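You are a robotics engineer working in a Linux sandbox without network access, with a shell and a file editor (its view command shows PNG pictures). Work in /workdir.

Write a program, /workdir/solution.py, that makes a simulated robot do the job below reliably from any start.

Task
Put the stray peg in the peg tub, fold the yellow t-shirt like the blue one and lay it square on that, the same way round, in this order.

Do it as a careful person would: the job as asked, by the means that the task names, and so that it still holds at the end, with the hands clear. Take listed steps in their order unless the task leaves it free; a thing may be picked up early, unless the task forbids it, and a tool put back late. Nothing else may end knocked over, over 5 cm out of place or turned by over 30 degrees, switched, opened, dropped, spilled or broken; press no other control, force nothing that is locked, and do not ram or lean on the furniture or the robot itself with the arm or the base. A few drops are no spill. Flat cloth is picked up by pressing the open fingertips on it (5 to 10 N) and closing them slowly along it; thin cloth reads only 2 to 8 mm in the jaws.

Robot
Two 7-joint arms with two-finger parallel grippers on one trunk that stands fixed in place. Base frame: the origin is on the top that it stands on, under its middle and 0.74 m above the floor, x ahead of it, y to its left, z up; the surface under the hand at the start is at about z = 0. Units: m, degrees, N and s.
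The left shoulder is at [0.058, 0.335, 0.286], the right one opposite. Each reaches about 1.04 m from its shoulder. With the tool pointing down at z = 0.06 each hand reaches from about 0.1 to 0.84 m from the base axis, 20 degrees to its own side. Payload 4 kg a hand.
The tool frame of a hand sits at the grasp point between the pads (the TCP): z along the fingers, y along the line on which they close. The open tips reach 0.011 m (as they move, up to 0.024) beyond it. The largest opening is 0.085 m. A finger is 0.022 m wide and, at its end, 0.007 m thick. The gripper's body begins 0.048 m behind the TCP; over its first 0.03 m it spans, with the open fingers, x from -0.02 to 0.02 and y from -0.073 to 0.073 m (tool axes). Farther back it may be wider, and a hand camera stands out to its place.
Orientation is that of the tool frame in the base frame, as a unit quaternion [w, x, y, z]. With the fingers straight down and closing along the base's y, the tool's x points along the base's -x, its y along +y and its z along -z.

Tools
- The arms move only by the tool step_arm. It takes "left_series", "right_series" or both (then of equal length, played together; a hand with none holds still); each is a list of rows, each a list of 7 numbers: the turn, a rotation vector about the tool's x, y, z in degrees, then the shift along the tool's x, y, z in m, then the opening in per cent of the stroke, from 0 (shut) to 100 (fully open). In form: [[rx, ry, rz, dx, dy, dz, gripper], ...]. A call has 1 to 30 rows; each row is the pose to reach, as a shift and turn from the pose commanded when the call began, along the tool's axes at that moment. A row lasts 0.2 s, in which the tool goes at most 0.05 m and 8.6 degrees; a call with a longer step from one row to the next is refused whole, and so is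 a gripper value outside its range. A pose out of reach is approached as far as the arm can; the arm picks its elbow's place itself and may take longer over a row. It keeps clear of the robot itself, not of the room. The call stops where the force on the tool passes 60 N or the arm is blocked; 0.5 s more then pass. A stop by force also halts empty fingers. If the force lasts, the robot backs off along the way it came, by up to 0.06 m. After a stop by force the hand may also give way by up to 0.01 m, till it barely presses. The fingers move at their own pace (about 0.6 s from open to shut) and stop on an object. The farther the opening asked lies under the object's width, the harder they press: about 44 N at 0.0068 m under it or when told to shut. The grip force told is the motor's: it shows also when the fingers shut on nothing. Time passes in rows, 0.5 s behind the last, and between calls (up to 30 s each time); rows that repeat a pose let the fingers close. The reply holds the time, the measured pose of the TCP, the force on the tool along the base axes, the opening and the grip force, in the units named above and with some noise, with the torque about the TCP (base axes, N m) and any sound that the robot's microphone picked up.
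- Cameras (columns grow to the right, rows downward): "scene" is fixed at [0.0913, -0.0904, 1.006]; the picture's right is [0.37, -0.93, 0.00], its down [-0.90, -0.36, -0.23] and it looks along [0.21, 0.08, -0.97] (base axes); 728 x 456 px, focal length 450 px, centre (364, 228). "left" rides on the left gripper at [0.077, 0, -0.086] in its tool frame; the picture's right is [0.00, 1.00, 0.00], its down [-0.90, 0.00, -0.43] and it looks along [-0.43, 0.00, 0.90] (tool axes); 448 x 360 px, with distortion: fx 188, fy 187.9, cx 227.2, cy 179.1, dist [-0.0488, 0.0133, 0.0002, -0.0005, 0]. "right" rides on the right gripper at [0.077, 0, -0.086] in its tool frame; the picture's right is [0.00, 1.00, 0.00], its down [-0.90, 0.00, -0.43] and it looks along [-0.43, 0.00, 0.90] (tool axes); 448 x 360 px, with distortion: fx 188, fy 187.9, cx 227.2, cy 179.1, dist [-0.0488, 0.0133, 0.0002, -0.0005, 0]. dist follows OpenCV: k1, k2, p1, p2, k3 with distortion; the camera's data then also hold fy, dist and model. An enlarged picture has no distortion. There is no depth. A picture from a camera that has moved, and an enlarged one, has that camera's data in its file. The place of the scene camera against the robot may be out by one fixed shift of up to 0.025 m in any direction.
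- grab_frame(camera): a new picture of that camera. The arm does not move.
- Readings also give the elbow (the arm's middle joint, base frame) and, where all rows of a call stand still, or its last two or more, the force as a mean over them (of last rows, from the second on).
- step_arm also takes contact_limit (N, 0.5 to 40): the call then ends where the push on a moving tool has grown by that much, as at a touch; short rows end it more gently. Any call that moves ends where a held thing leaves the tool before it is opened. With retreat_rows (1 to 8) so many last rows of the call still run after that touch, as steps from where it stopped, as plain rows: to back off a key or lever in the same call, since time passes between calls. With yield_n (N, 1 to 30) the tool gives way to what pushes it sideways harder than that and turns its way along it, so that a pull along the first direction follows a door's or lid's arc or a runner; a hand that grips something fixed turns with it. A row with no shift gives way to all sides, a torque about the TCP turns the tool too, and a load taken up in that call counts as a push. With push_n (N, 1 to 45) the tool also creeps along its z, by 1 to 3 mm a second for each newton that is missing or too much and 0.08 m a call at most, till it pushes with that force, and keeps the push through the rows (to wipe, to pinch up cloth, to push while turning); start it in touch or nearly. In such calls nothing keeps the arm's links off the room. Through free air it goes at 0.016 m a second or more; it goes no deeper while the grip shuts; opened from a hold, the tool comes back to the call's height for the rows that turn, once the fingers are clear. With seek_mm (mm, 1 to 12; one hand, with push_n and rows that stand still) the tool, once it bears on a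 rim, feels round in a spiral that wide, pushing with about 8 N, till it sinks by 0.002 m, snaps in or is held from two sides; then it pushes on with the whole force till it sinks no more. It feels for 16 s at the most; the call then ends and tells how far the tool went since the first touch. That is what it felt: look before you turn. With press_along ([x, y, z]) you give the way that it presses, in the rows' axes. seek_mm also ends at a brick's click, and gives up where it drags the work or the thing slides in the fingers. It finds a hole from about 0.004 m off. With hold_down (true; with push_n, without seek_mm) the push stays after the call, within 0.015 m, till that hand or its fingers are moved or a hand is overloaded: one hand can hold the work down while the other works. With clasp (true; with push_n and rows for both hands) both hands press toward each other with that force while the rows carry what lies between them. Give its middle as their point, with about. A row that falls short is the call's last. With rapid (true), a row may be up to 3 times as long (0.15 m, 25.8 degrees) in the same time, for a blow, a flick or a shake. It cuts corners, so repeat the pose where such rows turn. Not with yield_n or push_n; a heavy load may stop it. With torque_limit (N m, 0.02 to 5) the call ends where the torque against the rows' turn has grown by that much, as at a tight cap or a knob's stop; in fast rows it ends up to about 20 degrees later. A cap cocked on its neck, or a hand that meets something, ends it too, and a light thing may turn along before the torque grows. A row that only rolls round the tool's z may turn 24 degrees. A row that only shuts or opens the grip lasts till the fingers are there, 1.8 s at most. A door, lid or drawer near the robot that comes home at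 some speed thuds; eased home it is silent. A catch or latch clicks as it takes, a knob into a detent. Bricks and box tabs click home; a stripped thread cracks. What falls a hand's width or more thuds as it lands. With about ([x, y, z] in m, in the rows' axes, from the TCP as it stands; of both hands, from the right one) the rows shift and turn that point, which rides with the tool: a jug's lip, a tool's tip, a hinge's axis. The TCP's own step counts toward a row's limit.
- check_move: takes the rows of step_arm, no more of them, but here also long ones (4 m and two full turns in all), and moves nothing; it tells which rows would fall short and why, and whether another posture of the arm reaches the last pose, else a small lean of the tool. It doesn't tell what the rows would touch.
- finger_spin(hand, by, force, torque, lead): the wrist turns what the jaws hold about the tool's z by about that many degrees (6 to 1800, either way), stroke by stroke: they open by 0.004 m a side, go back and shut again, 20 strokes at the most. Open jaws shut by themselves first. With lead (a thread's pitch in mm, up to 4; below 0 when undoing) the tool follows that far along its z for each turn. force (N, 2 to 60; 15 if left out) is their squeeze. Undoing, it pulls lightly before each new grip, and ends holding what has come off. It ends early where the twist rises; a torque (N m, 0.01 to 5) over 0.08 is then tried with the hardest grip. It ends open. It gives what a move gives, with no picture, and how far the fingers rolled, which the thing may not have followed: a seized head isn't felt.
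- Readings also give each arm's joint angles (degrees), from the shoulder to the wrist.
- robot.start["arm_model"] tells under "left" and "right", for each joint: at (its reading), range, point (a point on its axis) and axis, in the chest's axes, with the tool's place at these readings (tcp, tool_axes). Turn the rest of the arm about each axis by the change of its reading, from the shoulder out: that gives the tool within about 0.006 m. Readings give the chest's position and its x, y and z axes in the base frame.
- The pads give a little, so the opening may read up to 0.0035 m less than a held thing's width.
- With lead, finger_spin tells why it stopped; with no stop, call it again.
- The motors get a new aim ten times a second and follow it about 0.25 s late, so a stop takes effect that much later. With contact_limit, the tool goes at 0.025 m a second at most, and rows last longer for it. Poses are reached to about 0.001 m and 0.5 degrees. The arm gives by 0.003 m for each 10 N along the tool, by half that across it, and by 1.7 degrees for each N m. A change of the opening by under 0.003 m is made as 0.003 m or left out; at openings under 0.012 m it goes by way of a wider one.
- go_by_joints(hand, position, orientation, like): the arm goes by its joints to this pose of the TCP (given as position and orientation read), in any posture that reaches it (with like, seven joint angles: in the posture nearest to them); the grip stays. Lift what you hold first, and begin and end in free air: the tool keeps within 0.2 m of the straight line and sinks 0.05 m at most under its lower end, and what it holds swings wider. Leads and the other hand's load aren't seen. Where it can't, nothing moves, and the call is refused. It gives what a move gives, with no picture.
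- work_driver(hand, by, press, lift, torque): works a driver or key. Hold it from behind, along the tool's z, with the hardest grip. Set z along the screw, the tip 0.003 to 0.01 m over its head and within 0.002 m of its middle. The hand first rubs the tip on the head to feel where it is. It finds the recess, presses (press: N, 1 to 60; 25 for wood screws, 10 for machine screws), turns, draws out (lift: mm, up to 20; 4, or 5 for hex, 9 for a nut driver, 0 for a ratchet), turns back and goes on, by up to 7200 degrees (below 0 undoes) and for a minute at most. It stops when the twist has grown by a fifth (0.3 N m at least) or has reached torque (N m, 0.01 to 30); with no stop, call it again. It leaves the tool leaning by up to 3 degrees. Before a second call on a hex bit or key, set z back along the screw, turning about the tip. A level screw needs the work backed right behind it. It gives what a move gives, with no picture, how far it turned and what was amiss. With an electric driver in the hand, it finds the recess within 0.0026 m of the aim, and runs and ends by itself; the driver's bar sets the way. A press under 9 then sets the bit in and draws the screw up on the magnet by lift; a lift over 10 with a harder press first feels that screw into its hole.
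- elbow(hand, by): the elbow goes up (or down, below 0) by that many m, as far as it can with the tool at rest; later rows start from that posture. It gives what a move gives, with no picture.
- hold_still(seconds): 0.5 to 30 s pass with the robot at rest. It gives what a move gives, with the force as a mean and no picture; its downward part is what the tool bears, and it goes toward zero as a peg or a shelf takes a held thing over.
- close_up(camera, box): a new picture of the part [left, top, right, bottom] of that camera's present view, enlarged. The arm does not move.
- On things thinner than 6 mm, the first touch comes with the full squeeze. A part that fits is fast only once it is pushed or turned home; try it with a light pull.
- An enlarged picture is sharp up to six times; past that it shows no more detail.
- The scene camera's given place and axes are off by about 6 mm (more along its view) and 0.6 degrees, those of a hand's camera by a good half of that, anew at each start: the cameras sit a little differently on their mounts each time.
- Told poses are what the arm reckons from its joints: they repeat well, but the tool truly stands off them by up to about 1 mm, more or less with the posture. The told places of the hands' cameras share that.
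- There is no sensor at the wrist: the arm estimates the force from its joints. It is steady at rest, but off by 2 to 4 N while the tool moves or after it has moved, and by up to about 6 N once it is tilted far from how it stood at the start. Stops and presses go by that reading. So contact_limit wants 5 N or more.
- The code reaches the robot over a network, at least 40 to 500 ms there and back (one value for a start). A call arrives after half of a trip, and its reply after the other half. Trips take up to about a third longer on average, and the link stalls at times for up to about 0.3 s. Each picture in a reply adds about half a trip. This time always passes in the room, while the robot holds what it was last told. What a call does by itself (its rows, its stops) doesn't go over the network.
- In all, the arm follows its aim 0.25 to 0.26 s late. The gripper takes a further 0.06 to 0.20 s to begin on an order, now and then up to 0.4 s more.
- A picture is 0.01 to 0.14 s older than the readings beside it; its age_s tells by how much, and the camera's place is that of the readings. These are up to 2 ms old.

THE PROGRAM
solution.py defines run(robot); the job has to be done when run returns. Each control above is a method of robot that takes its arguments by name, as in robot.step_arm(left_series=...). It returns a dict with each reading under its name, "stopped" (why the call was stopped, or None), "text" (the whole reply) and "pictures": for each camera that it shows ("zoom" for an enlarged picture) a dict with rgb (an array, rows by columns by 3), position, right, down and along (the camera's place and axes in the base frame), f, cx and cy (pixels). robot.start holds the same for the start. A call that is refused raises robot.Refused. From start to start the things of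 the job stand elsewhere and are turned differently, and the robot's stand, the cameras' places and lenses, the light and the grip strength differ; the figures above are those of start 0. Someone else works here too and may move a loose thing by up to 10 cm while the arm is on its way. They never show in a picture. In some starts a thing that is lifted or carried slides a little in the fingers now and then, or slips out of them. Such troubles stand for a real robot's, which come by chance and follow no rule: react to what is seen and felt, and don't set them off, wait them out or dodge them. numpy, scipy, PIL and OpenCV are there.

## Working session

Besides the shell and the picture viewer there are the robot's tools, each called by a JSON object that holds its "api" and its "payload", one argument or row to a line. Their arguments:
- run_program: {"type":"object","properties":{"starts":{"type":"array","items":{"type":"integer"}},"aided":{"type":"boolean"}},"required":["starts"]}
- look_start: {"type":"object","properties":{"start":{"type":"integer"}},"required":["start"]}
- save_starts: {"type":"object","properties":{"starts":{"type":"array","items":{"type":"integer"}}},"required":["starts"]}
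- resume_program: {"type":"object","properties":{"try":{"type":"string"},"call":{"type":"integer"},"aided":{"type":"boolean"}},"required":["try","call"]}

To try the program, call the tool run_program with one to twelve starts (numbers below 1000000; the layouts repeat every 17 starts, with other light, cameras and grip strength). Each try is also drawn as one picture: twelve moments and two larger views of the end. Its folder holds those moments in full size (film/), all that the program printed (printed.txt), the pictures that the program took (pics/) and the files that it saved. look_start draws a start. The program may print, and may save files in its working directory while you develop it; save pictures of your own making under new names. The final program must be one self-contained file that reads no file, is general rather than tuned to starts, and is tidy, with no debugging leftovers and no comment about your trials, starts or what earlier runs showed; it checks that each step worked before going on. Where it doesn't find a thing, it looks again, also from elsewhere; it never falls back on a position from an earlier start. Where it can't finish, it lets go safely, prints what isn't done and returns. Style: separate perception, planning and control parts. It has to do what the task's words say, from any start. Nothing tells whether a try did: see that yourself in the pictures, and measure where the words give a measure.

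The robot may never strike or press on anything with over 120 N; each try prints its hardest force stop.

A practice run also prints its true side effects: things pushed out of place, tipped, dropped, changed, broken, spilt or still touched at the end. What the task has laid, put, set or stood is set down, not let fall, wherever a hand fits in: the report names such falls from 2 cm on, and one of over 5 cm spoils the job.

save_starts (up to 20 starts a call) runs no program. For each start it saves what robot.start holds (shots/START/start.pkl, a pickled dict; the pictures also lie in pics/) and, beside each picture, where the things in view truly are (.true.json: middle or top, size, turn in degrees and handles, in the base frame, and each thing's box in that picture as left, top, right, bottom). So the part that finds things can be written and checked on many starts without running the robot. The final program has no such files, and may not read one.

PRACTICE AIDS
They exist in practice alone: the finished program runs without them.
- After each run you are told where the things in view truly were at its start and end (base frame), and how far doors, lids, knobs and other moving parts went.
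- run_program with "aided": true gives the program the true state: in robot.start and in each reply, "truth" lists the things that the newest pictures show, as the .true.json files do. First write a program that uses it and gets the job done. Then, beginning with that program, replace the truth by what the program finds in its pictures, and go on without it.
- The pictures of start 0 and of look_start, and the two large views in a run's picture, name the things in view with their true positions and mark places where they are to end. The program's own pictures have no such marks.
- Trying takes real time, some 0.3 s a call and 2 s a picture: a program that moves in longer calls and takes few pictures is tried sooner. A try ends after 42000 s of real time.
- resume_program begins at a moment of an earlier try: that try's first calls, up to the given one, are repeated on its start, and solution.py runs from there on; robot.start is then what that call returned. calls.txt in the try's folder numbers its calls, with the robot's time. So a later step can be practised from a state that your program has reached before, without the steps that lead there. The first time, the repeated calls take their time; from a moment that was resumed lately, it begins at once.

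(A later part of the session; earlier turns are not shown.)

```bash
cd /workdir && cat src/22_fold.py src/30_control.py src/31_eyes.py
```

```text
# ======================================================================================
# Planning: folding and stacking
# ======================================================================================

THICK_BITE = 0.027
GROWTH = 0.011  # of the folded shirt, in length and in width, as it is carried and laid
ASIDE = {"left": Pose(vec(0.42, 0.5, 0.42), 0.0, vec(0, 0), STROKE),
         "right": Pose(vec(0.5, -0.22, 0.38), 0.0, vec(0, 0), STROKE)}


@dataclass
class Move:
    """Pinches, the poses through which each hand then goes, and the way it strokes on letting go."""
    pinches: dict
    path: list
    sweep: np.ndarray
    cost: float


def arch(start, end, rise, last):
    """Points of an arch from a pinch on the table to the height last."""
    t = np.linspace(0.2, 1, 5)[:, None]
    ahead = 0.2 * t + 0.4 * (1 - np.cos(np.pi * t))
    return np.c_[start + (end - start) * ahead, TIP_ON_TABLE + (last - TIP_ON_TABLE) * t + rise * np.sin(np.pi * t)]


def two_handed(layout, spots, turns, route, sweep):
    """Moves in which both hands pinch their spots, closing along lines turned by one of the turns, and
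    then follow a route. That gives for each waypoint their places, their turn, and the lean they prefer."""
    ways = {h: sorted(((cost + abs(angle) / 50, q) for angle in turns if can_pinch(layout, turned(spot, angle))
                       for cost, q in pinch_poses(layout, h, turned(spot, angle))), key=lambda way: way[0])[:4]
            for h, spot in spots.items()}
    moves = []
    for pair in itertools.product(*(ways[h] for h in HANDS)):
        pinches = {h: q for h, (_, q) in zip(HANDS, pair)}
        planned = [paired(layout, {h: Pose(places[h], q.side + turn, lean, 0) for h, q in pinches.items()})
                   for places, turn, lean in route]
        for hand, q in pinches.items():
            needed = np.mean([poses[hand].lean @ heading(poses[hand].side) for poses, _ in planned[len(route) // 2:]])
            pinches[hand] = replace(q, lean=np.clip(0.7 * needed, -28, 28) * heading(q.side))
        pinches, cost = paired(layout, pinches, pinching=True)
        cost += max(c for _, c in planned) + np.mean([c for _, c in planned]) + sum(way[0] for way in pair) / 2
        moves.append(Move(pinches, [poses for poses, _ in planned], sweep, cost))
    return moves


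def easiest(moves):
    return sorted((move for move in moves if move.cost < 9), key=lambda move: move.cost)


def side_folds(layout, seen, frame, sign, half):
    """Moves that take one side (sign 1 for the left) by its sleeve and its hem and lay it on the back.
    The fold is to lie half from the middle at the chest, and a little nearer at the hem; the hands
    stop short by what its bend takes up."""
    inward = -sign * frame.axes[1]
    side = Strip.of(seen.relief, Frame(frame.origin, bearing(inward)))
    sleeve = max((s for s in seen.spots if s.xy[0] < layout.edge - 0.02),
                 key=lambda s: sign * frame.local(s.xy)[1] - 0.5 * abs(frame.local(s.xy)[0] + 0.09))
    hem = seen.farthest(heading(frame.angle + 130 * sign))
    spots = pinchable(layout, seen, [edge_bite(side, side.local(sleeve.xy)[1], THICK_BITE),
                                     edge_bite(side, side.local(hem.xy)[1] + 0.007 * sign)], 0.07)
    if spots is None:
        return []
    outs = [sign * frame.local(s.held)[1] - half - more for s, more in zip(spots, (0.008, -0.005))]
    arches = [arch(s.held, s.held + 2 * out * inward, 0.8 * out, 0.033 + 0.1 * out) for s, out in zip(spots, outs)]
    moves = []
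    for hands in itertools.permutations(HANDS):
        route = [(dict(zip(hands, places)), 0, vec(0, 0)) for places in zip(*arches)]
        moves += two_handed(layout, dict(zip(hands, spots)), (0, -30, 30, -60, 60), route, 0.018 * inward)
    return easiest(moves)


def cross_folds(layout, strip, long):
    """Moves that bring the strip's hem up its back, so that it ends as long as asked."""
    hem, fold = strip.hem, strip.collar - long - 0.015
    edges, middle = strip.edges(hem + 0.01, hem + 0.05), strip.edges(-0.2, -0.04).mean()
    spots, arches = {}, {}
    for hand, edge in zip(HANDS, edges):
        spots[hand] = edge_bite(strip, edge - 0.02 * OUTWARD[hand], THICK_BITE)
        along, across = strip.local(spots[hand].held)
        arches[hand] = arch(spots[hand].held, strip.world((2 * fold - along, across + middle - edges.mean())), 0.115, 0.055)
    route = [({h: arches[h][k] for h in HANDS}, 0, vec(0, 0)) for k in range(5)]
    return easiest(two_handed(layout, spots, (0, -30, 30, -60, 60), route, 0.018 * strip.axes[0]))


def carries(layout, packet, pile):
    """Moves that lift the folded shirt by its fold and lay it, turned face up, on the pile."""
    fold = packet.extent[0]
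    long = packet.collar - fold + GROWTH / 2
    across = dict(zip(HANDS, packet.edges(fold, fold + 0.04) + (-0.015, 0.015)))
    spots = {h: edge_bite(packet, v, THICK_BITE) for h, v in across.items()}
    pinched = {h: packet.local(spot.held)[0] for h, spot in spots.items()}
    held = np.mean(list(pinched.values()))
    hanging = pile.top + long + 0.04
    end = long / 2 + 0.011 - (held - fold)

    def waypoint(frame, along, z, lean, upright=1.0):
        """The hand that holds nearer to the collar stays lower while the shirt hangs, and behind once it lies."""
        places = {h: at(frame.world((along - (1 - upright) * (pinched[h] - held), v)), z - upright * (pinched[h] - held))
                  for h, v in across.items()}
        return places, wrap(frame.angle - packet.angle), -lean * frame.axes[0]

    best = []
    for start in -long / 2 + vec(-0.014, -0.002, 0.012):
        between = Frame((packet.world((held + 0.08, 0)) + pile.world((start + 0.08, 0))) / 2,
                        packet.angle + wrap(pile.angle - packet.angle) / 2)
        route = [waypoint(packet, held + 0.025, 0.12, 0), waypoint(packet, held + 0.1, long + 0.03, 0),
                 waypoint(packet, held + 0.09, hanging, 5), waypoint(between, 0, hanging, 15)]
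        route += [waypoint(pile, along, z, 22, upright) for along, z, upright in (
            (start, hanging, 1), (start, hanging - 0.025, 1), (start + 0.4 * long, hanging - 0.025 - 0.4 * long, 0.6),
            (end - 0.03, pile.top + 0.055, 0.1), (end, pile.top + 0.035, 0))]
        best = easiest(two_handed(layout, spots, (0,), route, 0.03 * pile.axes[0]))
        if best and best[0].cost < 5:
            break
    return best


# ======================================================================================
# Control
# ======================================================================================

@dataclass
class To:
    """A waypoint; what is left out stays as it is. Without a lean, the hand leans as near to the
    wish as its arm allows. It takes at least so many rows of at most that step to get there."""
    p: np.ndarray = None
    side: float = None
    lean: np.ndarray = None
    gap: float = None
    wish: tuple = (0, 0)
    rows: int = 1
    step: float = None

    def after(self, hand, pose):
        lean = self.lean
        if lean is None:
            lean = pose.lean if self.p is None else easy_lean(hand, self.p, self.wish)
        return Pose(pose.p if self.p is None else self.p, pose.side if self.side is None else self.side,
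                    np.array(lean, float), pose.gap if self.gap is None else self.gap)


def to(pose, **how):
    return To(p=pose.p, side=pose.side, lean=pose.lean, gap=pose.gap, **how)


def joined(stages):
    """One set of ways from several that follow each other."""
    return {hand: [w for stage in stages for w in stage[hand]] for hand in stages[0]}


class Arms:
    """Moves both hands through waypoints given in the base frame."""

    def __init__(self, robot):
        self.robot = robot
        self.state = robot.hold_still(seconds=0.5)
        self.aim = {h: self.measured(h, self.gap(h) if self.gap(h) > 0.015 else 0.0) for h in HANDS}
        self.unsure = set()  # hands whose aim is only known from a reading

    def position(self, hand):
        return self.measured(hand, 0.0).p

    def gap(self, hand):
        return self.state[hand + "_finger_gap"]

    def force(self, hand):
        return np.array(self.state[hand + "_contact_force"])

    def measured(self, hand, gap):
        rotation = Rotation.from_quat(np.roll(self.state[hand + "_orientation"], -1))
        fingers = rotation.apply([0, 0, 1.0])
        lean = unit(fingers[:2]) * np.degrees(np.arccos(np.clip(-fingers[2], -1, 1)))
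        side = bearing((tilt(lean).inv() * rotation).apply([1.0, 0, 0]))
        roll = -OUTWARD[hand] * self.state[hand + "_joint angles"][6]
        p = self.state[hand + "_position"] + tip_offset(lean)
        about = neutral_side(hand, p, lean) + roll
        return Pose(p, about + wrap(side - about), lean, gap)

    @staticmethod
    def between(hand, start, end):
        """Close poses along the straight way, leaning more where the arm would else be cramped."""
        poses = [start.toward(end, t) for t in np.linspace(0, 1, 11)]
        allowed = 0.5 + max(arm_strain(hand, q.p, q.lean) for q in (start, end))
        return [q if arm_strain(hand, q.p, q.lean) <= allowed else replace(q, lean=easy_lean(hand, q.p, q.lean))
                for q in poses]

    def rows(self, ways, fast):
        """The poses, row by row, that take the hands through their waypoints in step."""
        rows = {h: [self.aim[h]] for h in ways}
        for stage in itertools.zip_longest(*ways.values(), fillvalue=To()):
            lines = {h: self.between(h, rows[h][-1], w.after(h, rows[h][-1])) for h, w in zip(ways, stage)}
            needs = [[max(np.hypot(b.side - a.side, length(b.lean - a.lean)) / (22 if fast else 7.5),
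                          length(b.p - a.p) / (w.step or (0.12 if fast else 0.045)), w.rows / 10)
                      for a, b in zip(line, line[1:])] for line, w in zip(lines.values(), stage)]
            passed = np.r_[0, np.cumsum(np.max(needs, 0))]
            marks = np.interp(np.linspace(0, passed[-1], int(np.ceil(passed[-1] - 1e-6)) + 1)[1:], passed, range(11))
            for h, line in lines.items():
                rows[h] += [line[k].toward(line[k + 1], mark - k) for mark in marks for k in [min(int(mark), 9)]]
        return {h: poses[1:] for h, poses in rows.items()}

    def series(self, rows):
        """Rows of poses as the steps from the present aim that the robot takes."""
        out = {}
        for hand, poses in rows.items():
            origin, back = self.aim[hand].tcp, self.aim[hand].rotation.inv()
            out[hand + "_series"] = [[*(back * q.rotation).as_rotvec(degrees=True).tolist(),
                                      *back.apply(q.tcp - origin).tolist(),
                                      float(min(100, 100 * q.gap / STROKE))] for q in poses]
        return out

    def move(self, ways, fast=False, **options):
        """Take each hand of ways through its waypoints; tell whether all were reached."""
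        rows = self.rows(ways, fast)
        if fast:
            options["rapid"] = True
        for first in range(0, len(next(iter(rows.values()))), 30):
            part = {h: poses[first:first + 30] for h, poses in rows.items()}
            self.state = self.robot.step_arm(**self.series(part), **options)
            short = bool(self.state["stopped"]) or "out of reach" in self.state["text"]
            for h, poses in part.items():
                self.aim[h] = self.aim_at_stop(h, poses) if short else poses[-1]
            note(self, list(part))  # DBG
            if short:
                return False
        return True

    def aim_at_stop(self, hand, poses):
        """What a hand aims at after it was stopped on its way through these poses."""
        if "on the row's line" not in self.state["text"]:
            self.unsure.add(hand)
            return self.measured(hand, poses[-1].gap)
        way = [a.toward(b, t) for a, b in zip([self.aim[hand]] + poses, poses) for t in np.linspace(0, 1, 31)]
        place = self.position(hand)
        return min(way, key=lambda q: length(q.p - place))

    def travel(self, ways):
        """Move fast through free air, one hand after the other where the arms would else meet."""
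        def room(order):
            now, least = dict(self.aim), 0.03
            for part in order:
                for poses in zip(*self.rows(part, False).values()):
                    now.update(zip(part, poses))
                    least = min(least, room_between(now))
            return round(float(least), 3)

        orders = [[ways]] + [[{h: ways[h]} for h in hands] for hands in itertools.permutations(ways)]
        if len(max(orders, key=room)) > 1: log('  in turn', [room(o) for o in orders])  # DBG
        return all(self.move(part, fast=True) for part in max(orders, key=room))

    def reaches(self, ways):
        """Whether the robot finds every waypoint in reach; nothing moves."""
        rows = self.rows(ways, True)
        stride = -(-len(next(iter(rows.values()))) // 30)
        try:
            reply = self.robot.check_move(**self.series({h: r[::-stride][::-1] for h, r in rows.items()}))
        except self.robot.Refused:
            return True
        if "fall short" in reply["text"]: log('  check:', reply['text'][:200])  # DBG
        return "fall short" not in reply["text"]

    def straighten(self, hand):
        """Give an arm its aim anew if that is unsure, or if its elbow has swung aside."""
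        joints, aim = self.state[hand + "_joint angles"], self.aim[hand]
        if abs(joints[2]) < 20 and hand not in self.unsure:
            return
        with suppress(self.robot.Refused):
            self.state = self.robot.go_by_joints(
                hand=hand, position=aim.tcp.tolist(), orientation=np.roll(aim.rotation.as_quat(), 1).tolist(),
                like=[joints[0] - joints[2], joints[1], 0.0, joints[3], 0.0, joints[5], joints[6]])
            self.unsure.discard(hand)
            if self.state["stopped"]:
                self.aim[hand] = self.aim_at_stop(hand, [aim])
        log('  straighten', hand, joints, self.state[hand + "_joint angles"]); note(self, [hand])  # DBG


class Eyes:
    """Takes pictures with the hands' cameras and corrects them."""

    def __init__(self, robot):
        self.robot = robot
        self.mounting = {h: np.zeros(6) for h in HANDS}
        self.gains = {h: np.ones(3) for h in HANDS}

    def adjusted(self, view):
        return view.corrected(self.mounting).balanced(self.gains[view.hand])

    def whole(self, hand):
        return View.of(hand, self.robot.grab_frame(camera=hand)["pictures"][hand])

    def close_ups(self, whole, points, zoom=2.4):
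        """Enlarged pictures that together show the points."""
        size = vec(*whole.rgb.shape[1::-1])
        pixels = whole.project(points)
        low, high = np.clip([pixels.min(0) - 6, pixels.max(0) + 6], 0, size)
        counts = np.clip(np.ceil((high - low) * zoom / size), 1, 2).astype(int)
        tile = np.maximum((high - low) / counts + 8, size / 5)
        views = []
        for index in np.ndindex(*counts):
            corner = np.clip(low + (high - low) * (np.array(index) + 0.5) / counts - tile / 2, 0, size - tile)
            box = [int(v) for v in (*corner, *(corner + tile))]
            views.append(View.of(whole.hand, self.robot.close_up(camera=whole.hand, box=box)["pictures"]["zoom"]))
        return views

    def plate(self, views, grid):
        return Plate.of([self.adjusted(v) for v in views], grid)
```

```bash
cd /workdir && cat src/40_job.py src/41_cloth.py; cat src/dbg.py dev/s6.py build.py
```

```text
# ======================================================================================
# The job
# ======================================================================================

WHOLE_TABLE = Grid.over((0.0, -0.8), (0.8, 0.9), 0.003)
MOST_HOLDS = 60  # at spreading the shirt, in all
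STRICTNESS = (0.85, 0.9, 0.95, 1.0, 1.0, 1.1)  # the largest fault that is let pass in each go at folding it
WISHES = ((0.06, 0), (0.14, -8), (0.02, 10))  # the y and the direction at which it is best laid, go by go


class Job:
    def __init__(self, robot):
        self.arms, self.eyes = Arms(robot), Eyes(robot)
        self.start_views = [View.of(h, robot.start["pictures"][h]) for h in HANDS]
        self.layout = None
        self.shirt_zone = around((0.4, 0.1), 0.22)
        self.floor = np.zeros(3)
        self.laid = Laid()
        self.wish = WISHES[0]
        self.missed = []
        self.holds = 0

    # ---- looking ---------------------------------------------------------------------

    def rise(self):
        """Take hands that are near the table up, and away from the robot."""
        low = [h for h, aim in self.arms.aim.items() if aim.p[2] < 0.15]
        if low:
            self.arms.travel({h: [To(p=vec(max(aim.p[0], 0.2), aim.p[1], 0.17), wish=aim.lean)]
                              for h, aim in self.arms.aim.items() if h in low})

    def watch(self, zone):
        """Hold both cameras side by side, facing a zone of the table; returns their whole views."""
        self.rise()
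        ways = {h: [To(p=q.p, side=q.side, wish=q.lean), To(gap=q.gap, rows=2)] for h, q in viewpoints(zone).items()}
        for _ in range(3):
            arrived = self.arms.travel(ways)
            for hand in HANDS:
                self.arms.straighten(hand)
            if arrived:
                break
        return [self.eyes.whole(h) for h in HANDS]

    def shirt_close_ups(self, view, zoom=2.4):
        shirt = WHOLE_TABLE.points()[shirt_mask(self.eyes.plate([view], WHOLE_TABLE))]
        return self.eyes.close_ups(view, shirt, zoom) if len(shirt) else []

    def survey(self):
        """Calibrate the cameras, and find the table's edges, the tub and the pile."""
        arms, eyes = self.arms, self.eyes
        arms.move({h: [To(p=vec(0.4, 0.1 + 0.19 * OUTWARD[h], 0.42), side=90 * np.sign(arms.aim[h].side),
                          gap=STROKE), To()] for h in HANDS}, fast=True)
        views = [eyes.whole(h) for h in HANDS]
        close = [c for v in views for c in self.shirt_close_ups(v, 1)]
        views += self.watch(around((0.47, 0.1), 0.22))
        close += [c for v in views[2:] for c in self.shirt_close_ups(v, 1)]
        views += self.start_views
        dump('calib', (views, close))  # DBG
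        eyes.gains = {h: colour_gains([eyes.plate([v], WHOLE_TABLE) for v in views if v.hand == h]) for h in HANDS}
        eyes.mounting = calibrate([v.balanced(eyes.gains[v.hand]) for v in views + close],
                                  Grid.over((0.1, -0.35), (0.66, 0.65), 0.0015))
        plates = [eyes.plate([v], WHOLE_TABLE) for v in views]
        self.layout = Layout(table_top(plates), None, None)
        self.note_things(plates)
        for spot in ((0.35, 0.0), (0.35, 0.3), (0.5, 0.0), (0.5, 0.3)):
            if self.layout.tub is None or self.layout.pile is None:
                self.note_things([eyes.plate([v], WHOLE_TABLE) for v in self.watch(around(spot, 0.22))])
        if self.layout.tub is None or self.layout.pile is None:
            raise Failure("the tub or the pile was not found")
        log('layout', self.layout)  # DBG

    def note_things(self, plates):
        """Bring the places of the tub and the pile up to date, each from the best view of it."""
        for name, find in (("tub", find_tub), ("pile", find_pile)):
            known = getattr(self.layout, name)
            found = [(length(box.origin - p.eye[:2]), k, box) for k, p in enumerate(plates)
                     for box in [find(p, self.layout.table)]
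                     if box is not None and (known is None or (box.size > known.size - 0.012).all())]
            if found and (known is None or not same_place(known, min(found)[2])):
                setattr(self.layout, name, min(found)[2])

    def plate_near(self, hand, spot, reach=0.16):
        """A fine top view round a spot, from where the hand is."""
        grid = Grid.over(spot - reach, spot + reach, 0.001)
        return self.eyes.plate([self.eyes.whole(hand)], grid)

    # ---- the peg ---------------------------------------------------------------------

    def search_peg(self):
        """The peg's box where it lies about, or None."""
        fine = Grid.over((0.0, -0.6), (0.7, 0.7), 0.0015)
        for spot in ((0.25, 0.0), (0.45, 0.0), (0.25, 0.3)):
            views = self.watch(around(spot, 0.2))
            self.note_things([self.eyes.plate([v], WHOLE_TABLE) for v in views])
            for view in views[::-1]:
                below = np.array([(x, view.position[1] + y, 0) for x in (0.04, 0.66) for y in (-0.35, 0.2)])
                peg = find_peg(self.eyes.plate([view] + self.eyes.close_ups(view, below, 1.6), fine), self.layout.table)
                if peg is not None:
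                    return peg
        return None

    def handiest(self, hand, p, closing, gap):
        """The easier of the two poses at p in which a hand closes along a bearing."""
        side = self.arms.aim[hand].side
        ways = grasp_poses(self.layout, hand, p, closing, gap)
        return min(ways, key=lambda way: way[0] + abs(way[1].side - side) / 500)[1]

    def pick_peg(self, hand, peg):
        """Go over the peg, aim anew till it lies where it was seen, and take it; tell if it is held."""
        arms = self.arms
        for _ in range(4):
            grasp = self.handiest(hand, at(peg.origin, 0.026), peg.angle + 90, 0.034)
            log('peg', peg, grasp, awkwardness(self.layout, hand, grasp))  # DBG
            over = grasp.p - 0.135 * finger_axis(grasp.lean)
            arms.travel({hand: [To(p=over, side=grasp.side, wish=grasp.lean, gap=0.05), To()],
                         OTHER[hand]: [to(ASIDE[OTHER[hand]])]})
            aimed, peg = peg, find_peg(self.plate_near(hand, peg.origin), self.layout.table)
            if peg is None:
                return False
            if same_place(peg, aimed):
                break
        else:
            return False
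        slant = abs(finger_axis(grasp.lean)[:2] @ heading(peg.angle + 90))
        place = at(peg.origin, 0.026 + slant * grasp.gap / 4)
        side = grasp.side + wrap(2 * (peg.angle - grasp.side)) / 2
        return arms.move({hand: [To(p=place - 0.05 * finger_axis(grasp.lean), side=side, lean=grasp.lean, gap=grasp.gap, rows=3),
                                 To(p=place, lean=grasp.lean, rows=3), To(gap=0, rows=4)]}) and self.holds_peg(hand)

    def holds_peg(self, hand):
        return 0.005 < self.arms.gap(hand) < 0.025

    def set_peg_in_tub(self, hand):
        """Carry the held peg, level as it lay, over the tub's middle and lower it till it touches."""
        arms = self.arms
        grasp, tub = arms.aim[hand], self.layout.tub
        height = grasp.p[2]
        if not arms.move({hand: [To(p=at(grasp.p, 0.11), wish=grasp.lean)]}):
            return
        for _ in range(4):
            side = self.handiest(hand, at(tub.origin, height), tub.angle + 90, 0.0).side
            lean = easy_lean(hand, at(tub.origin, height), Frame(vec(0, 0), side - grasp.side).world(grasp.lean))
            if not arms.move({hand: [To(p=at(tub.origin, 0.13), side=side, wish=lean), To()]}):
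                return
            aimed, tub = tub, find_tub_below(self.plate_near(hand, tub.origin, 0.22), tub)
            log('tub', tub)  # DBG
            if tub is None:
                tub = self.look_for_tub(hand, aimed)
            elif same_place(tub, aimed):
                break
        self.layout.tub = tub
        if self.holds_peg(hand) and arms.move({hand: [To(p=at(tub.origin, height + 0.016), lean=lean)]}):
            arms.move({hand: [To(p=at(tub.origin, height - 0.002), lean=lean, rows=4)]}, contact_limit=6)
            arms.move({hand: [To(p=arms.aim[hand].p + vec(0, 0, 0.001), lean=lean, gap=0.028, rows=3),
                              To(p=at(tub.origin, 0.1), lean=lean), To(p=at(tub.origin, 0.22), wish=lean)]})

    def look_for_tub(self, hand, tub):
        """Look from higher up for a tub that is no longer where it was."""
        self.arms.move({hand: [To(p=at(tub.origin, 0.36)), To()]})
        return find_tub(self.eyes.plate([self.eyes.whole(hand)], WHOLE_TABLE), self.layout.table) or tub

    def peg_is_stowed(self, hand):
        """Look into the tub from close above."""
        tub = self.layout.tub
        if length(self.arms.position(hand)[:2] - tub.origin) > 0.03:
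            self.arms.travel({hand: [To(p=at(tub.origin, 0.22)), To()], OTHER[hand]: [to(ASIDE[OTHER[hand]])]})
        return peg_in_tub(self.plate_near(hand, tub.origin), tub)

    def stow_peg(self):
        for _ in range(6):
            peg, tub = self.search_peg(), self.layout.tub
            hand = "right" if (peg or tub).origin[1] + tub.origin[1] < 0.3 else "left"
            held = peg is not None and self.pick_peg(hand, peg)
            if held:
                self.set_peg_in_tub(hand)
            self.let_go(hand)
            if (held or peg is None) and self.peg_is_stowed(hand):
                return
        raise Failure("the peg could not be put in the tub")

    def recheck_peg(self):
        """Make sure that the cloth has not swept the peg out of the tub."""
        if not self.peg_is_stowed("right" if self.layout.tub.origin[1] < 0.15 else "left"):
            self.stow_peg()

    def let_go(self, hand):
        """Open a hand, having first lowered to the table whatever it still holds."""
        aim = self.arms.aim[hand]
        if aim.gap == 0:
            if self.arms.gap(hand) > 0.0008 and aim.p[2] > 0.035:
                self.arms.move({hand: [To(p=at(aim.p, 0.08), wish=aim.lean)]})
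                self.arms.move({hand: [To(p=at(aim.p, 0.028), wish=aim.lean)]}, contact_limit=6)
            self.arms.move({hand: [To(gap=0.028, rows=3)]})

    # ---- handling cloth --------------------------------------------------------------

    def look_at_shirt(self, lowest=-0.015):
        """See how the shirt lies, from a place where both cameras see all of it; its edge lies no lower than given."""
        eyes = self.eyes
        for turn, spot in enumerate((None, None, None, (0.36, 0.3), (0.48, 0.0), None)):
            views = self.watch(self.shirt_zone if spot is None else around(spot, 0.22))
            wide = [eyes.plate([v], WHOLE_TABLE) for v in views]
            self.note_things(wide)
            masks = [shirt_mask(p) for p in wide]
            if (masks[0] & masks[1]).sum() * WHOLE_TABLE.cell ** 2 < 0.008:
                continue
            places = WHOLE_TABLE.cells[masks[0] | masks[1]]
            cut = WHOLE_TABLE.cells[np.logical_or(*(m & ~morph(p.seen, cv2.MORPH_ERODE, 2) for p, m in zip(wide, masks)))]
            reaches = np.vstack([places, cut + 0.03 * unit(cut - places.mean(0))])
            self.shirt_zone = np.array([reaches.min(0), reaches.max(0)])
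            if len(cut): log('  cut', self.shirt_zone.round(2).tolist())  # DBG
            if len(cut) and turn < 2:
                continue
            grid = Grid.over(places.min(0) - 0.03, places.max(0) + 0.03, 0.00125)
            plates = [eyes.plate([v] + eyes.close_ups(v, WHOLE_TABLE.points()[m]), grid) for v, m in zip(views, masks)]
            relief = relief_of(plates, [shirt_mask(p) for p in plates], lowest, max(0.105, lowest + 0.07))
            if relief is None:
                continue
            if relief.area > 0.085:
                self.floor = lowest_plane(relief)
            relief = levelled(relief, self.floor, (plates[0].eye + plates[1].eye) / 2)
            snapshot(self, plates, relief)  # DBG
            return Sighting(relief, self.layout.edge)
        raise Failure("the yellow shirt was not found")

    def holding(self):
        return [h for h in HANDS if self.arms.aim[h].gap == 0 and self.arms.gap(h) > 0.0007]

    def approach(self, pinches):
        """Waypoints to just over the pinches; a hand without one stands aside."""
        return {h: [To(p=pinches[h].p - 0.06 * finger_axis(pinches[h].lean), side=pinches[h].side,
                       lean=pinches[h].lean, gap=pinches[h].gap)] if h in pinches else [to(ASIDE[h])]
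                for h in HANDS}

    def descent(self, pinches):
        """Waypoints that set the open fingertips on the cloth and close them along the table."""
        ways = {}
        for hand, q in pinches.items():
            slant = abs(finger_axis(q.lean)[:2] @ heading(q.side + 90))
            p = q.p + vec(0, 0, slant * q.gap / 4)
            ways[hand] = [To(p=p - depth * finger_axis(q.lean), lean=q.lean, rows=2) for depth in (0.012, 0)]
            ways[hand] += [To(p=p + (q.end - p) * t, lean=q.lean, gap=q.gap * (1 - t)) for t in (0.25, 0.5, 0.75, 1, 1)]
        return ways

    def can_reach(self, pinches):
        ways = self.approach(pinches)
        for hand, q in pinches.items():
            ways[hand].append(to(q))
        return self.arms.reaches(ways)

    def pinch(self, pinches, least):
        """Pinch the cloth, farther in with a hand that gets less than so thick a fold; tell whether every hand has it."""
        if not (self.arms.travel(self.approach(pinches)) and self.arms.move(self.descent(pinches))):
            return False
        again = {h: replace(q, p=q.p + at(0.013 * q.inward, 0)) for h, q in pinches.items() if self.arms.gap(h) < least}
        if again:
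            log('MISSED', list(again))  # DBG
            lift = {h: [To(p=pinches[h].p - 0.03 * finger_axis(q.lean), lean=q.lean, rows=2),
                        To(p=q.p - 0.04 * finger_axis(q.lean), lean=q.lean, gap=q.gap, rows=4)] for h, q in again.items()}
            self.arms.move(joined([lift, self.descent(again)]))
        return set(self.holding()) == set(pinches)

    def release(self, sweep=(0, 0)):
        """Open the closed hands, stroke the cloth that stands up in them down by sweep, and rise."""
        ways = {}
        for hand, aim in self.arms.aim.items():
            if aim.gap == 0:
                thickness = min(self.arms.gap(hand), 0.009)
                swept = aim.p + at(sweep, thickness)
                ways[hand] = [To(p=aim.p + vec(0, 0, 0.002), lean=aim.lean, gap=0.021, rows=3),
                              To(p=(aim.p + swept) / 2, lean=aim.lean, gap=max(0.021, 4.5 * thickness)),
                              To(p=swept, lean=aim.lean), To(p=swept + vec(0, 0, 0.06), lean=aim.lean)]
        if ways:
            self.arms.move(ways, fast=True)

    def abreast(self, middle, angle, span, z, sides, **how):
        """One waypoint for each hand of sides: span apart, across the direction angle."""
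< truncated lines 280-313 >
...np.mean([self.arms.aim[h].p[:2] for h in sides], 0)
        stages = [self.abreast(now + (start - now) * t, place.angle * t, apart, path[0][1], sides)
                  for t in (np.linspace(0, 1, 4)[1:] if kind == "turn" else [1])]
        stages += [self.abreast(place.world((ahead, 0)), place.angle, apart - place.slack * (ahead < 0.1), z, sides,
                                rows=rows) for (ahead, z), rows in zip(path[1:], (3, 2, 2, 1, 1))]
        cloth = place.world(np.vstack([footprint(span, kind), (hanging_length(span) - 0.03, 0)]))
        self.shirt_zone = np.array([cloth.min(0) - 0.02, cloth.max(0)])
        return self.arms.move(joined(stages))

    def put_down(self, sides, hold=None):
        """Lay the shirt down from whichever hands hold it, and let go."""
        kind, face_up = (hold.kind, hold.face_up) if hold else ("corners", None)
        taut = self.span()
        for _ in range(3):
            hands = self.holding()
            if not hands:
                break
            span = apart = taut - 0.012 if len(hands) == 2 else 0.0
            spans = (0.4, 0.6) if kind == "sleeves" else (HEM_WIDTH - 0.08, HEM_WIDTH + 0.06)
            if not spans[0] < span < spans[1]:
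                kind, face_up = "corners", None
            if kind in BY_HEM:
                span = HEM_WIDTH
            if len(hands) == 1:
                self.arms.move({OTHER[hands[0]]: [To(gap=0.03, rows=2), to(ASIDE[OTHER[hands[0]]])]}, fast=True)
            place = laying_place(self.layout, span, hands, kind, self.wish)
            log('lay', kind, hands, round(span, 3), place.origin.round(3), round(place.angle), place.slack)  # DBG
            if self.lay(place, span, apart, {h: sides[h] for h in hands}, kind) or self.arms.aim[hands[0]].p[2] < 0.085:
                self.laid = Laid(place, kind, 1 + self.laid.times * (kind == self.laid.kind), span,
                                 {h: hold.sleeves[h] if hold else 0.0 for h in hands}, face_up)
                return self.release(-0.025 * heading(place.angle))
        self.laid = Laid()
        self.let_go_of_all()

    def let_go_of_all(self):
        for hand in HANDS:
            self.let_go(hand)

    def shake_out(self, hold):
        """Pinch, lift, stretch and lay the shirt."""
        if not self.pinch(hold.pinches, THIN_FOLD if hold.kind in BY_HEM else THICK_FOLD):
            self.missed += [q.p[:2] for h, q in hold.pinches.items() if h not in self.holding()]
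            return self.release()
        self.missed = []
        self.hang_up(hold)
        if len(self.holding()) == 2:
            self.stretch(hold)
        held_snapshot(self)  # DBG
        self.put_down(hold.sides, hold)

    def first_in_reach(self, options):
        """The first hold or move that is in reach and keeps off places where a pinch has just failed."""
        for option in itertools.islice(options, 16):
            if all(length(q.p[:2] - xy) > 0.015 for q in option.pinches.values() for xy in self.missed):
                if self.can_reach(option.pinches):
                    log('PLAN', getattr(option, 'kind', 'move'), {h: (q.p[:2].round(3).tolist(), round(q.side), q.lean.round().tolist()) for h, q in option.pinches.items()}, np.round(list(getattr(option, 'sleeves', {}).values()), 1), round(getattr(option, 'turn', 0)), round(option.cost, 2)); dump('hold%02d' % _N[0], option)  # DBG
                    return option
        return None

    # ---- the shirt -------------------------------------------------------------------

    def spread(self):
        """Work the shirt till it lies flat, face down, its collar away from the robot."""
        before = self.holds
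        while self.holds < MOST_HOLDS:
            seen = self.look_at_shirt()
            ready = self.laid.kind == "hem" and not seen.face_up and abs(seen.fit.angle) < 42
            if seen.lies_flat() and ready and (self.holds - before > 8 or not seen.cuffed):
                return seen
            self.holds += 1
            hold = self.first_in_reach(spreading_holds(self.layout, seen, self.laid))
            if hold is None:
                self.missed, self.laid = [], Laid()
            else:
                self.shake_out(hold)
        raise Failure("the yellow shirt could not be spread flat")

    def make(self, moves, least=THICK_FOLD):
        """Make the first of the moves that is in reach; tell whether the cloth was held throughout."""
        move = self.first_in_reach(moves)
        self.laid = Laid(kind="fold")
        if move is None:
            return False
        if not self.pinch(move.pinches, least):
            self.release()
            return False
        done = self.arms.move({h: [to(poses[h], step=0.03) for poses in move.path] for h in move.pinches})
        done = done and set(self.holding()) == set(move.pinches)
        if done or all(self.arms.aim[h].p[2] < 0.16 for h in self.holding()):
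            self.release(move.sweep if done else (0, 0))
        else:
            self.bring_back()
        return done

    def bring_back(self):
        """Take a shirt that is left hanging from the hands back to the free part of the table."""
        sides = {h: self.arms.aim[h].side for h in self.holding()}
        self.arms.travel({h: [To(p=aim.p + vec(0.06, 0, 0.1), wish=aim.lean)] for h, aim in self.arms.aim.items()})
        self.put_down(sides)

    def turn_in_sides(self, seen, half):
        """Fold in the sleeves and the sides, the second so as to make up for the first; returns the strip or None."""
        if not self.make(side_folds(self.layout, seen, seen.fit, 1, half), THIN_FOLD):
            return None
        frame, seen = seen.fit, self.look_at_shirt()
        strip = Strip.of(seen.relief, frame).by_open_side(1)
        wider = np.median(strip.sides(-0.22, -0.06)[:, 0]) - half
        log('HALF wider %.0f' % (wider * 1000), 'shift', (frame.local(strip.world((-0.2, 0)))[1] * 1000).round(), round(strip.angle - frame.angle, 1), strip.sides(-0.38, -0.3).mean(0).round(3))  # DBG
        if abs(wider) > 0.035 or not self.make(side_folds(self.layout, seen, strip, -1, half - 0.6 * wider), THIN_FOLD):
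            return None
        return Strip.of(self.look_at_shirt(0.0).relief, strip).squared(-0.3, -0.05).with_overhang(self.layout.edge)

    def look_at_pile(self):
        """Measure the pile's top shirt closely."""
        for shift in ((0, 0), (-0.06, 0), (0.06, 0)):
            views = self.watch(around(self.layout.pile.origin + shift, 0.15))
            self.note_things([self.eyes.plate([v], WHOLE_TABLE) for v in views])
            middle = self.layout.pile.origin
            grid = Grid.over(middle - 0.22, middle + 0.22, 0.00125)
            rim = np.array([at(middle + 0.14 * heading(a), 0.04) for a in range(0, 360, 30)])
            pile = measure_pile([self.eyes.plate([v] + self.eyes.close_ups(v, rim, 1), grid) for v in views], self.floor)
            log('PILE', pile)  # DBG
            if pile is not None:
                self.layout.pile = pile
                return pile
        raise Failure("the blue shirt was not found")

    def fold_and_stack(self, allowed):
        """One go at the shirt; tell whether it ends on the pile. It is given up where a step goes wrong
        or leaves a fault that is larger than allowed."""
        seen = self.spread()
        pile = self.look_at_pile()
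        strip = self.turn_in_sides(seen, (pile.size[1] - GROWTH) / 2)
        if strip: log('STRIP', strip.extent.round(3), *['%d/%d' % tuple(strip.edges(x - 0.04, x) * 1000) for x in np.arange(0, -0.4, -0.05)], show(strip_faults(strip, pile)))  # DBG
        if strip is None or max(strip_faults(strip, pile).values()) > allowed:
            return False
        if not self.make(cross_folds(self.layout, strip, pile.size[0] - GROWTH - 0.002)):
            return False
        self.shirt_zone = around(strip.world((-0.11, 0)), 0.15)
        packet = Strip.of(self.look_at_shirt(0.004).relief, strip, strip.hidden).squared(-0.21, -0.05)
        log('PACKET', round(packet.angle - strip.angle, 1), packet.extent.round(3), *['%d/%d' % tuple(packet.edges(x - 0.04, x) * 1000) for x in np.arange(0, -0.25, -0.05)], show(packet_faults(packet, pile, GROWTH)))  # DBG
        if max(packet_faults(packet, pile, GROWTH).values()) > allowed:
            return False
        return self.make(carries(self.layout, packet, self.look_at_pile()))

    def faults_on_pile(self):
        """How far the shirt is from lying neatly on the pile, which may have been moved meanwhile."""
        pile = self.layout.pile
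        self.shirt_zone = around(pile.origin, 0.15)
        relief = self.look_at_shirt(pile.top + 0.002).relief
        plates = [self.eyes.plate([self.eyes.whole(h)], WHOLE_TABLE) for h in HANDS]
        final = Strip.of(relief, pile); log('FINAL', final.extent.round(3), *['%d/%d' % tuple(final.edges(x - 0.04, x) * 1000) for x in np.arange(0.12, -0.12, -0.05)], show(stack_faults(relief, pile)), 'blue %.1f' % (stray_blue(plates, pile) / 0.0005)); dump('pile', pile)  # DBG
        return {**stack_faults(relief, pile), "pile moved": stray_blue(plates, pile) / 0.0005}

    def stack_shirt(self):
        """Fold and stack the shirt till it is seen to lie neatly; the first goes are judged most strictly."""
        for allowed, wish in zip(STRICTNESS, itertools.cycle(WISHES)):
            self.wish = wish
            if self.fold_and_stack(allowed + 0.15) and max(self.faults_on_pile().values()) < allowed:
                return
        raise Failure("the yellow shirt does not lie neatly on the pile")

    def retire(self):
        """Set down whatever is still held, and take the hands up and clear."""
        self.let_go_of_all()
        self.rise()
        self.arms.travel({h: [to(q)] for h, q in viewpoints(around((0.4, 0.1), 0.22)).items()})


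def run(robot):
    job = Job(robot)
    peg, shirt = "put the peg in the tub", "fold the yellow t-shirt and lay it on the blue one"
    steps = ((job.survey, (peg, shirt)), (job.stow_peg, (peg, shirt)), (job.stack_shirt, (shirt,)), (job.recheck_peg, (peg,)))
    for step, left_to_do in steps:
        try:
            step()
        except Exception as trouble:  # whatever it is, the hands must still let go safely
            print(f"Not done: {'; '.join(left_to_do)} ({trouble}).")
            import traceback; log(traceback.format_exc())  # DBG
            break
    else:
        print("Done: the peg is in the tub and the yellow t-shirt lies folded on the blue one.")
    with suppress(robot.Refused):
        job.retire()
import time as _time, pickle as _pickle
_T0 = _time.time(); _log = open('log.txt', 'w')
def log(*a): print(*a, file=_log, flush=True)
def note(s, hs):
    st = s.state
    extra = [l for l in st['text'].split('\n') if 'as much as was asked' not in l and not l.startswith(('time', 'left_', 'right_', 'chest', 'left joints', 'right joints', 'stops so', 'hardest press'))]
    log(f"  [{st['time']:.1f} {_time.time()-_T0:.0f}s]", *[f"| {h[0]} {np.round(s.position(h),3)} s{s.aim[h].side:.0f} l{np.round(s.aim[h].lean)} d{np.round((s.position(h)-s.aim[h].p)*1000)} g{s.gap(h)*1000:.1f} F{st[h+'_contact_force']} e{st[h+'_elbow'][1]:.2f}" for h in hs], *(['\n    >>', extra, [st[h+'_joint angles'] for h in hs]] if extra else []))
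import dataclasses as _dc
def _plain(o):
    if _dc.is_dataclass(o): return {'__c': type(o).__name__, **{f.name: _plain(getattr(o, f.name)) for f in _dc.fields(o)}}
    if isinstance(o, dict): return {k: _plain(v) for k, v in o.items()}
    if isinstance(o, (list, tuple)): return [_plain(v) for v in o]
    if isinstance(o, np.ndarray) and o.ndim == 3 and o.shape[2] == 3 and o.size > 9000: return np.clip(o + .5, 0, 255).astype('u1')
    return o
def dump(name, obj): _pickle.dump(_plain(obj), open(name + '.pkl', 'wb'))
_N = [0]; _TRUTH = {}
class Spy:
    def __init__(s, r): s._r = r
    def __getattr__(s, k):
        f = getattr(s._r, k)
        if k not in ('grab_frame', 'close_up'): return f
        def g(**kw):
            r = f(**kw)
            for t in r.get('truth', []):
                if 'centre' in t: _TRUTH[t['name']] = t
            return r
        return g
def snapshot(job, plates, relief):
    _N[0] += 1; t = _TRUTH.get('yellow t-shirt', {})
    dump('look%02d' % _N[0], dict(plates=plates, relief=relief, layout=job.layout, truth=dict(_TRUTH), laid=job.laid, floor=job.floor, mounting=job.eyes.mounting, gains=job.eyes.gains, time=job.arms.state['time']))
    log('LOOK', _N[0], 'area %.3f' % relief.area, 'open', t.get('lies_open'), 'floor', job.floor.round(4))
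def held_snapshot(job):
    job.eyes.robot.grab_frame(camera='scene'); t = _TRUTH.get('yellow t-shirt')
    log('HELD span %.3f' % job.span(), [round(job.arms.gap(h) * 1000, 1) for h in HANDS], t and {h: np.round(length(np.array(t['own_corners'] + [t['neck']]) - job.arms.position(h)) * 100).astype(int).tolist() for h in HANDS})
def show(f): return ' '.join('%s=%.1f' % (k[:3], v) for k, v in f.items())
def _unplain(o):
    if isinstance(o, dict) and '__c' in o: return globals()[o['__c']](**{k: _unplain(v) for k, v in o.items() if k != '__c'})
    if isinstance(o, dict): return {k: _unplain(v) for k, v in o.items()}
    if isinstance(o, list): return [_unplain(v) for v in o]
    return o
def restore(robot):
    import glob
    f = min(glob.glob('/workdir/dev/states/*.pkl'), key=lambda f: abs(float(f.split('/')[-1][:-4]) - robot.start['time']))
    s = _unplain(_pickle.load(open(f, 'rb'))); log('RESUME', s['name'], robot.start['time'])
    robot.start['pictures'] = {h: dict(rgb=np.zeros((4, 4, 3)), right=[1, 0, 0], down=[0, 1, 0], along=[0, 0, 1], position=[0, 0, 0], f=1, cx=1, cy=1) for h in HANDS}
    job = Job(Spy(robot)); job.layout, job.floor, job.laid, job.shirt_zone = s['layout'], s['floor'], s['laid'], s['zone']
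    job.eyes.mounting, job.eyes.gains = s['mounting'], s['gains']
    return job, s
_P = [0]
def shots(job, name, cams=HANDS):
    for c in cams:
        _P[0] += 1; cv2.imwrite('shot%02d_%s_%s.png' % (_P[0], name, c), np.asarray(job.eyes.robot.grab_frame(camera=c)['pictures'][c]['rgb'])[..., ::-1])
MOST_HOLDS=22; STRICTNESS=STRICTNESS[:3]
_run=run
def run(robot):
    try: _run(Spy(robot))
    except Exception:
        import traceback; log(traceback.format_exc())
    log('TRUTH',_TRUTH.get('yellow t-shirt'),_TRUTH.get('folded blue t-shirt'))
    log('done')
def print(*a,**k):
    import builtins
    builtins.print(*a,**k) if k else log('RESULT',*a)
"""build.py [final] [extra.py]: join src/NN_*.py into solution.py"""
import sys,glob,re
final='final' in sys.argv
parts=[open(f).read() for f in sorted(glob.glob('/workdir/src/[0-9]*.py'))]
if final:
    s=''.join(parts); s=''.join(l for l in s.splitlines(True) if '# DBG' not in l)
else:
    s=''.join(parts)+'\n\n'+open('/workdir/src/dbg.py').read()+''.join(open(f).read() for f in sys.argv[1:] if f.endswith('.py'))
compile(s,'solution.py','exec'); open('/workdir/solution.py','w').write(s); print(len(s.splitlines()),'lines')
```

```bash
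cd /workdir && sed -n 80,122p src/41_cloth.py; cat dev/t36.py dev/sum.sh dev/ed.py dev/env.py dev/r3.py dev/mkstate.py; ls
```

```text
        if ways:
            self.arms.move(ways, fast=True)

    def abreast(self, middle, angle, span, z, sides, **how):
        """One waypoint for each hand of sides: span apart, across the direction angle."""
        ways = {}
        for hand, side in sides.items():
            xy = middle + heading(angle + 90) * OUTWARD[hand] * span / 2
            p = at(xy, max(z, self.layout.lowest(xy)))
            neutral = neutral_side(hand, p, vec(0, 0))
            ways[hand] = [To(p=p, side=np.clip(side + angle, neutral - 140, neutral + 140), **how)]
        return ways

    def hang_up(self, hold):
        """Lift the pinched shirt and turn it to hang across the table."""
        ends = np.array([q.end[:2] for q in hold.pinches.values()])
        span, goal = length(ends[0] - ends[-1]), self.hanging_place()
        stages = [self.abreast(ends.mean(0) + (goal - ends.mean(0)) * t ** 1.3, -hold.turn * (1 - t), span * 0.97,
                               TIP_ON_TABLE + (HANG_HEIGHT - TIP_ON_TABLE) * t ** 0.8,
                               {h: t * hold.sides[h] + (1 - t) * (q.side + hold.turn) for h, q in hold.pinches.items()},
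                               step=0.05) for t in (0.1, 0.3, 0.55, 0.8, 1)]
        self.arms.move(joined(stages))

    def hanging_place(self):
        between = (self.layout.tub.origin[1] + self.layout.pile.origin[1]) / 2
        return vec(min(0.42, self.layout.edge - 0.1), np.clip(between, 0.03, 0.14))

    def span(self):
        return float(length(self.arms.position("left") - self.arms.position("right")))

    def stretch(self, hold):
        """Draw the hands apart till the cloth between them is taut."""
        widest = HEM_TAUT if hold.kind in BY_HEM else 0.52
        self.arms.move(self.abreast(self.hanging_place(), 0, widest, HANG_HEIGHT, hold.sides, step=0.015), contact_limit=6)

    def lay(self, place, span, apart, sides, kind):
        """Lay the hanging shirt, which is span wide, with the hands so far apart; its lower end trails."""
        path = laying_path(self.layout, place, span, kind)
        start, now = place.world((path[0][0], 0)), np.mean([self.arms.aim[h].p[:2] for h in sides], 0)
        stages = [self.abreast(now + (start - now) * t, place.angle * t, apart, path[0][1], sides)
                  for t in (np.linspace(0, 1, 4)[1:] if kind == "turn" else [1])]
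        stages += [self.abreast(place.world((ahead, 0)), place.angle, apart - place.slack * (ahead < 0.1), z, sides,
                                rows=rows) for (ahead, z), rows in zip(path[1:], (3, 2, 2, 1, 1))]
"""t36.py RUN:start ... : flat, half, strip, packet, final"""
from t33 import *
VERB[0]=False
rows=[]
for a_ in sys.argv[1:]:
  run,_,st=a_.partition(':')
  for s in st.split(','):
    D=f'/workdir/runs/{run}_start{s}'; txt=open(D+'/log.txt').read(); import re
    seq=re.findall(r'LOOK (\d+)|(HALF)',txt); ks=[int(seq[i-1][0]) for i,x in enumerate(seq) if x[1]]
    for k in ks[-int(os.environ.get('N',1)):]:
      A=[];B=[]
      for j in range(5):
        f=D+'/look%02d.pkl'%(k-1+j); w=[370,290,200,210,240][j]
        ok=os.path.exists(f) and (j<2 or ['STRIP','PACKET','FINAL'][j-2] in txt.split('LOOK %d '%(k-1+j))[1].split('LOOK')[0])
        if not ok: A.append(np.zeros((370,w,3),'u1')); B.append(A[-1]); continue
        d=load(f); R=d['relief']
        if j==0: F=Sighting(R,d['layout'].edge).fit
        if j==4:
            t=d['truth'].get('folded blue t-shirt'); P=d['layout'].pile; F=Frame(vec(*t['centre'][:2]),t['yaw']-90) if t else P; R=replace(R,height=R.height-.042)
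        a,b,px=upright(R,F,size=(w,370),mid=[-.21,-.21,-.21,-.12,0][j],hm=.04 if j<3 else .06,cell=.0013 if j<4 else .0011); marks(f,(a,b),px)
        if j==4:
            for im in (a,b): cv2.polylines(im,[np.array([px(F.world((x*.1145,y*.0945))) for x,y in((1,1),(1,-1),(-1,-1),(-1,1))])],True,(255,255,255),1)
        A.append(a); B.append(b)
      cv2.putText(A[0],f'{run}:{s}.{k-1}',(4,16),0,.55,(255,255,255),1)
      rows.append(np.hstack(A+B[int(os.environ.get('H',2)):4]))
im=np.vstack(rows); sc=min(1,1750/im.shape[1],1500/im.shape[0])
cv2.imwrite('/workdir/pics/a.png',cv2.resize(im,None,fx=sc,fy=sc,interpolation=cv2.INTER_AREA))
#!/bin/bash
for d in /workdir/runs/$1_*; do echo "== $(basename $d)"; grep -E 'HELD|MISSED|>>|check|FAIL|RESULT|HALF|STRIP|PACKET|FINAL|PLAN|Trace|Error' $d/log.txt | sed -E 's/PLAN ([a-z]+) .* (-?[0-9]+) ([0-9.]+)$/\1(\2,\3)/; s/HELD span ([0-9.]+).*/\1/' | cut -c1-170 | tr '\n' ' '; echo; done
import os; os.chdir('/workdir/src')
def sub(p,a,b):
    s=open(p).read(); assert a in s,(p,a); open(p,'w').write(s.replace(a,b))
def between(p,a,b,new):
    s=open(p).read(); i=s.index(a); j=s.index(b,i+1) if b else len(s); open(p,'w').write(s[:i]+new+s[j:])
def add(p,t): open(p,'a').write(t)
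import glob,sys,os,pickle,json
sys.path.insert(0,'/workdir/dev')
from viz import sheet
exec(compile(''.join(open(_f).read() for _f in sorted(glob.glob('/workdir/src/[0-9]*.py'))),'/workdir/solution.py','exec'))
np.set_printoptions(precision=3,suppress=True,linewidth=200)
VERB=[True]
def log(*a):
    if VERB[0]: print(*a)
def dump(*a): pass
def bgr(i): return np.ascontiguousarray(i[:,:,::-1])
def draw(R,hm=0.05,size=None,scale=1.0,span=0.56):
    """colour and height side by side, centred, fixed span; returns images and a point mapper"""
    c=(R.points.min(0)+R.points.max(0))/2; g=Grid.over(c-span/2,c+span/2,span/(size or 374))
    idx=R.grid.index(g.cells)[...,::-1].astype('f4')
    m=cv2.remap(R.mask.astype('u1'),idx,None,cv2.INTER_NEAREST)>0
    a=cv2.remap(R.rgb.astype('f4'),idx,None,cv2.INTER_LINEAR); a=np.where(m[...,None],a,a*0.45)
    h=cv2.remap(R.height.astype('f4'),idx,None,cv2.INTER_LINEAR)
    b=cv2.applyColorMap(np.clip((h+0.003)/hm*255,0,255).astype('u1'),cv2.COLORMAP_TURBO)*m[...,None]
    px=lambda p:tuple(int(round(x)) for x in g.index(np.array(p)[:2])[::-1])
    return bgr(np.clip(a,0,255).astype('u1')),b.astype('u1'),px
def unplain(o):
    if isinstance(o,dict) and o.get('__c')=='Hold': o.setdefault('sleeves',{}); o.setdefault('sides',{})
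    if isinstance(o,dict) and '__c' in o: return globals()[o['__c']](**{k:unplain(v) for k,v in o.items() if k!='__c'})
    if isinstance(o,dict): return {k:unplain(v) for k,v in o.items()}
    if isinstance(o,list): return [unplain(v) for v in o]
    return o
def load(p): return unplain(pickle.load(open(p,'rb')))
def show(f): return ' '.join('%s=%.1f' % (k[:3], v) for k, v in f.items())
def run(robot):
    job,s=restore(robot); seen=Sighting(s['relief'],job.layout.edge)
    import glob
    F=Sighting(_unplain(_pickle.load(open(FLAT,'rb')))['relief'],job.layout.edge); snapshot(job,[],F.relief); snapshot(job,[],seen.relief); log('HALF'); snapshot(job,[],seen.relief)
    job.spread=lambda: seen; lp=job.look_at_pile
    def first(): job.look_at_pile=lp; return job.layout.pile
    job.look_at_pile=first
    job.turn_in_sides=lambda a,b: Strip.of(seen.relief,F.fit).squared(-0.3,-0.05)
    rel=job.release
    def release(sweep=(0,0)):
        if SHOTS: shots(job,'laid')
        rel(sweep)
    job.release=release
    log('RESULT',job.fold_and_stack(3) and job.faults_on_pile() and 'stacked')
    log('done')
"""mkstate.py RUN:start.look ... : store what a resumed program needs; prints the call to resume at"""
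from env import *
import re
VERB[0]=False
for a in sys.argv[1:]:
    run,s,k=re.split('[:.]',a); d=f'/workdir/runs/{run}_start{s}'; raw=pickle.load(open(d+'/look%02d.pkl'%int(k),'rb')); L=unplain(dict(raw))
    if 'mounting' not in raw:
        txt=open(d+'/log.txt').read(); x=np.array(re.search(r'calib .*?\] \[(.*?)\] inl',txt,re.S)[1].split(),float)
        raw['mounting']=dict(zip(HANDS,x.reshape(2,6)*vec(0.0035,0.0035,0.0045,0.3,0.3,0.3)))
        views,_=load(d+'/calib.pkl'); E=Eyes(None)
        raw['gains']={h:colour_gains([E.plate([v],WHOLE_TABLE) for v in views if v.hand==h]) for h in HANDS}
    P=L['relief'].points; raw['zone']=np.array([P.min(0),P.max(0)]); raw['name']=a
    for key in ('plates','truth'): raw.pop(key)
    if os.path.exists(d+'/pile.pkl'): raw['pile']=pickle.load(open(d+'/pile.pkl','rb'))
    calls=[l.split() for l in open(d+'/calls.txt')]
    n=[int(c[0]) for c in calls if abs(float(c[1])-raw['time'])<.11 and c[3] in('step_arm','go_by_joints','hold_still')][-1]
    pickle.dump(raw,open('states/%.1f.pkl'%raw['time'],'wb')); print(a,'try',os.path.basename(d),'call',n,'time',raw['time'])
build.py
dev
pics
runs
shots
solution.py
src
start0
```

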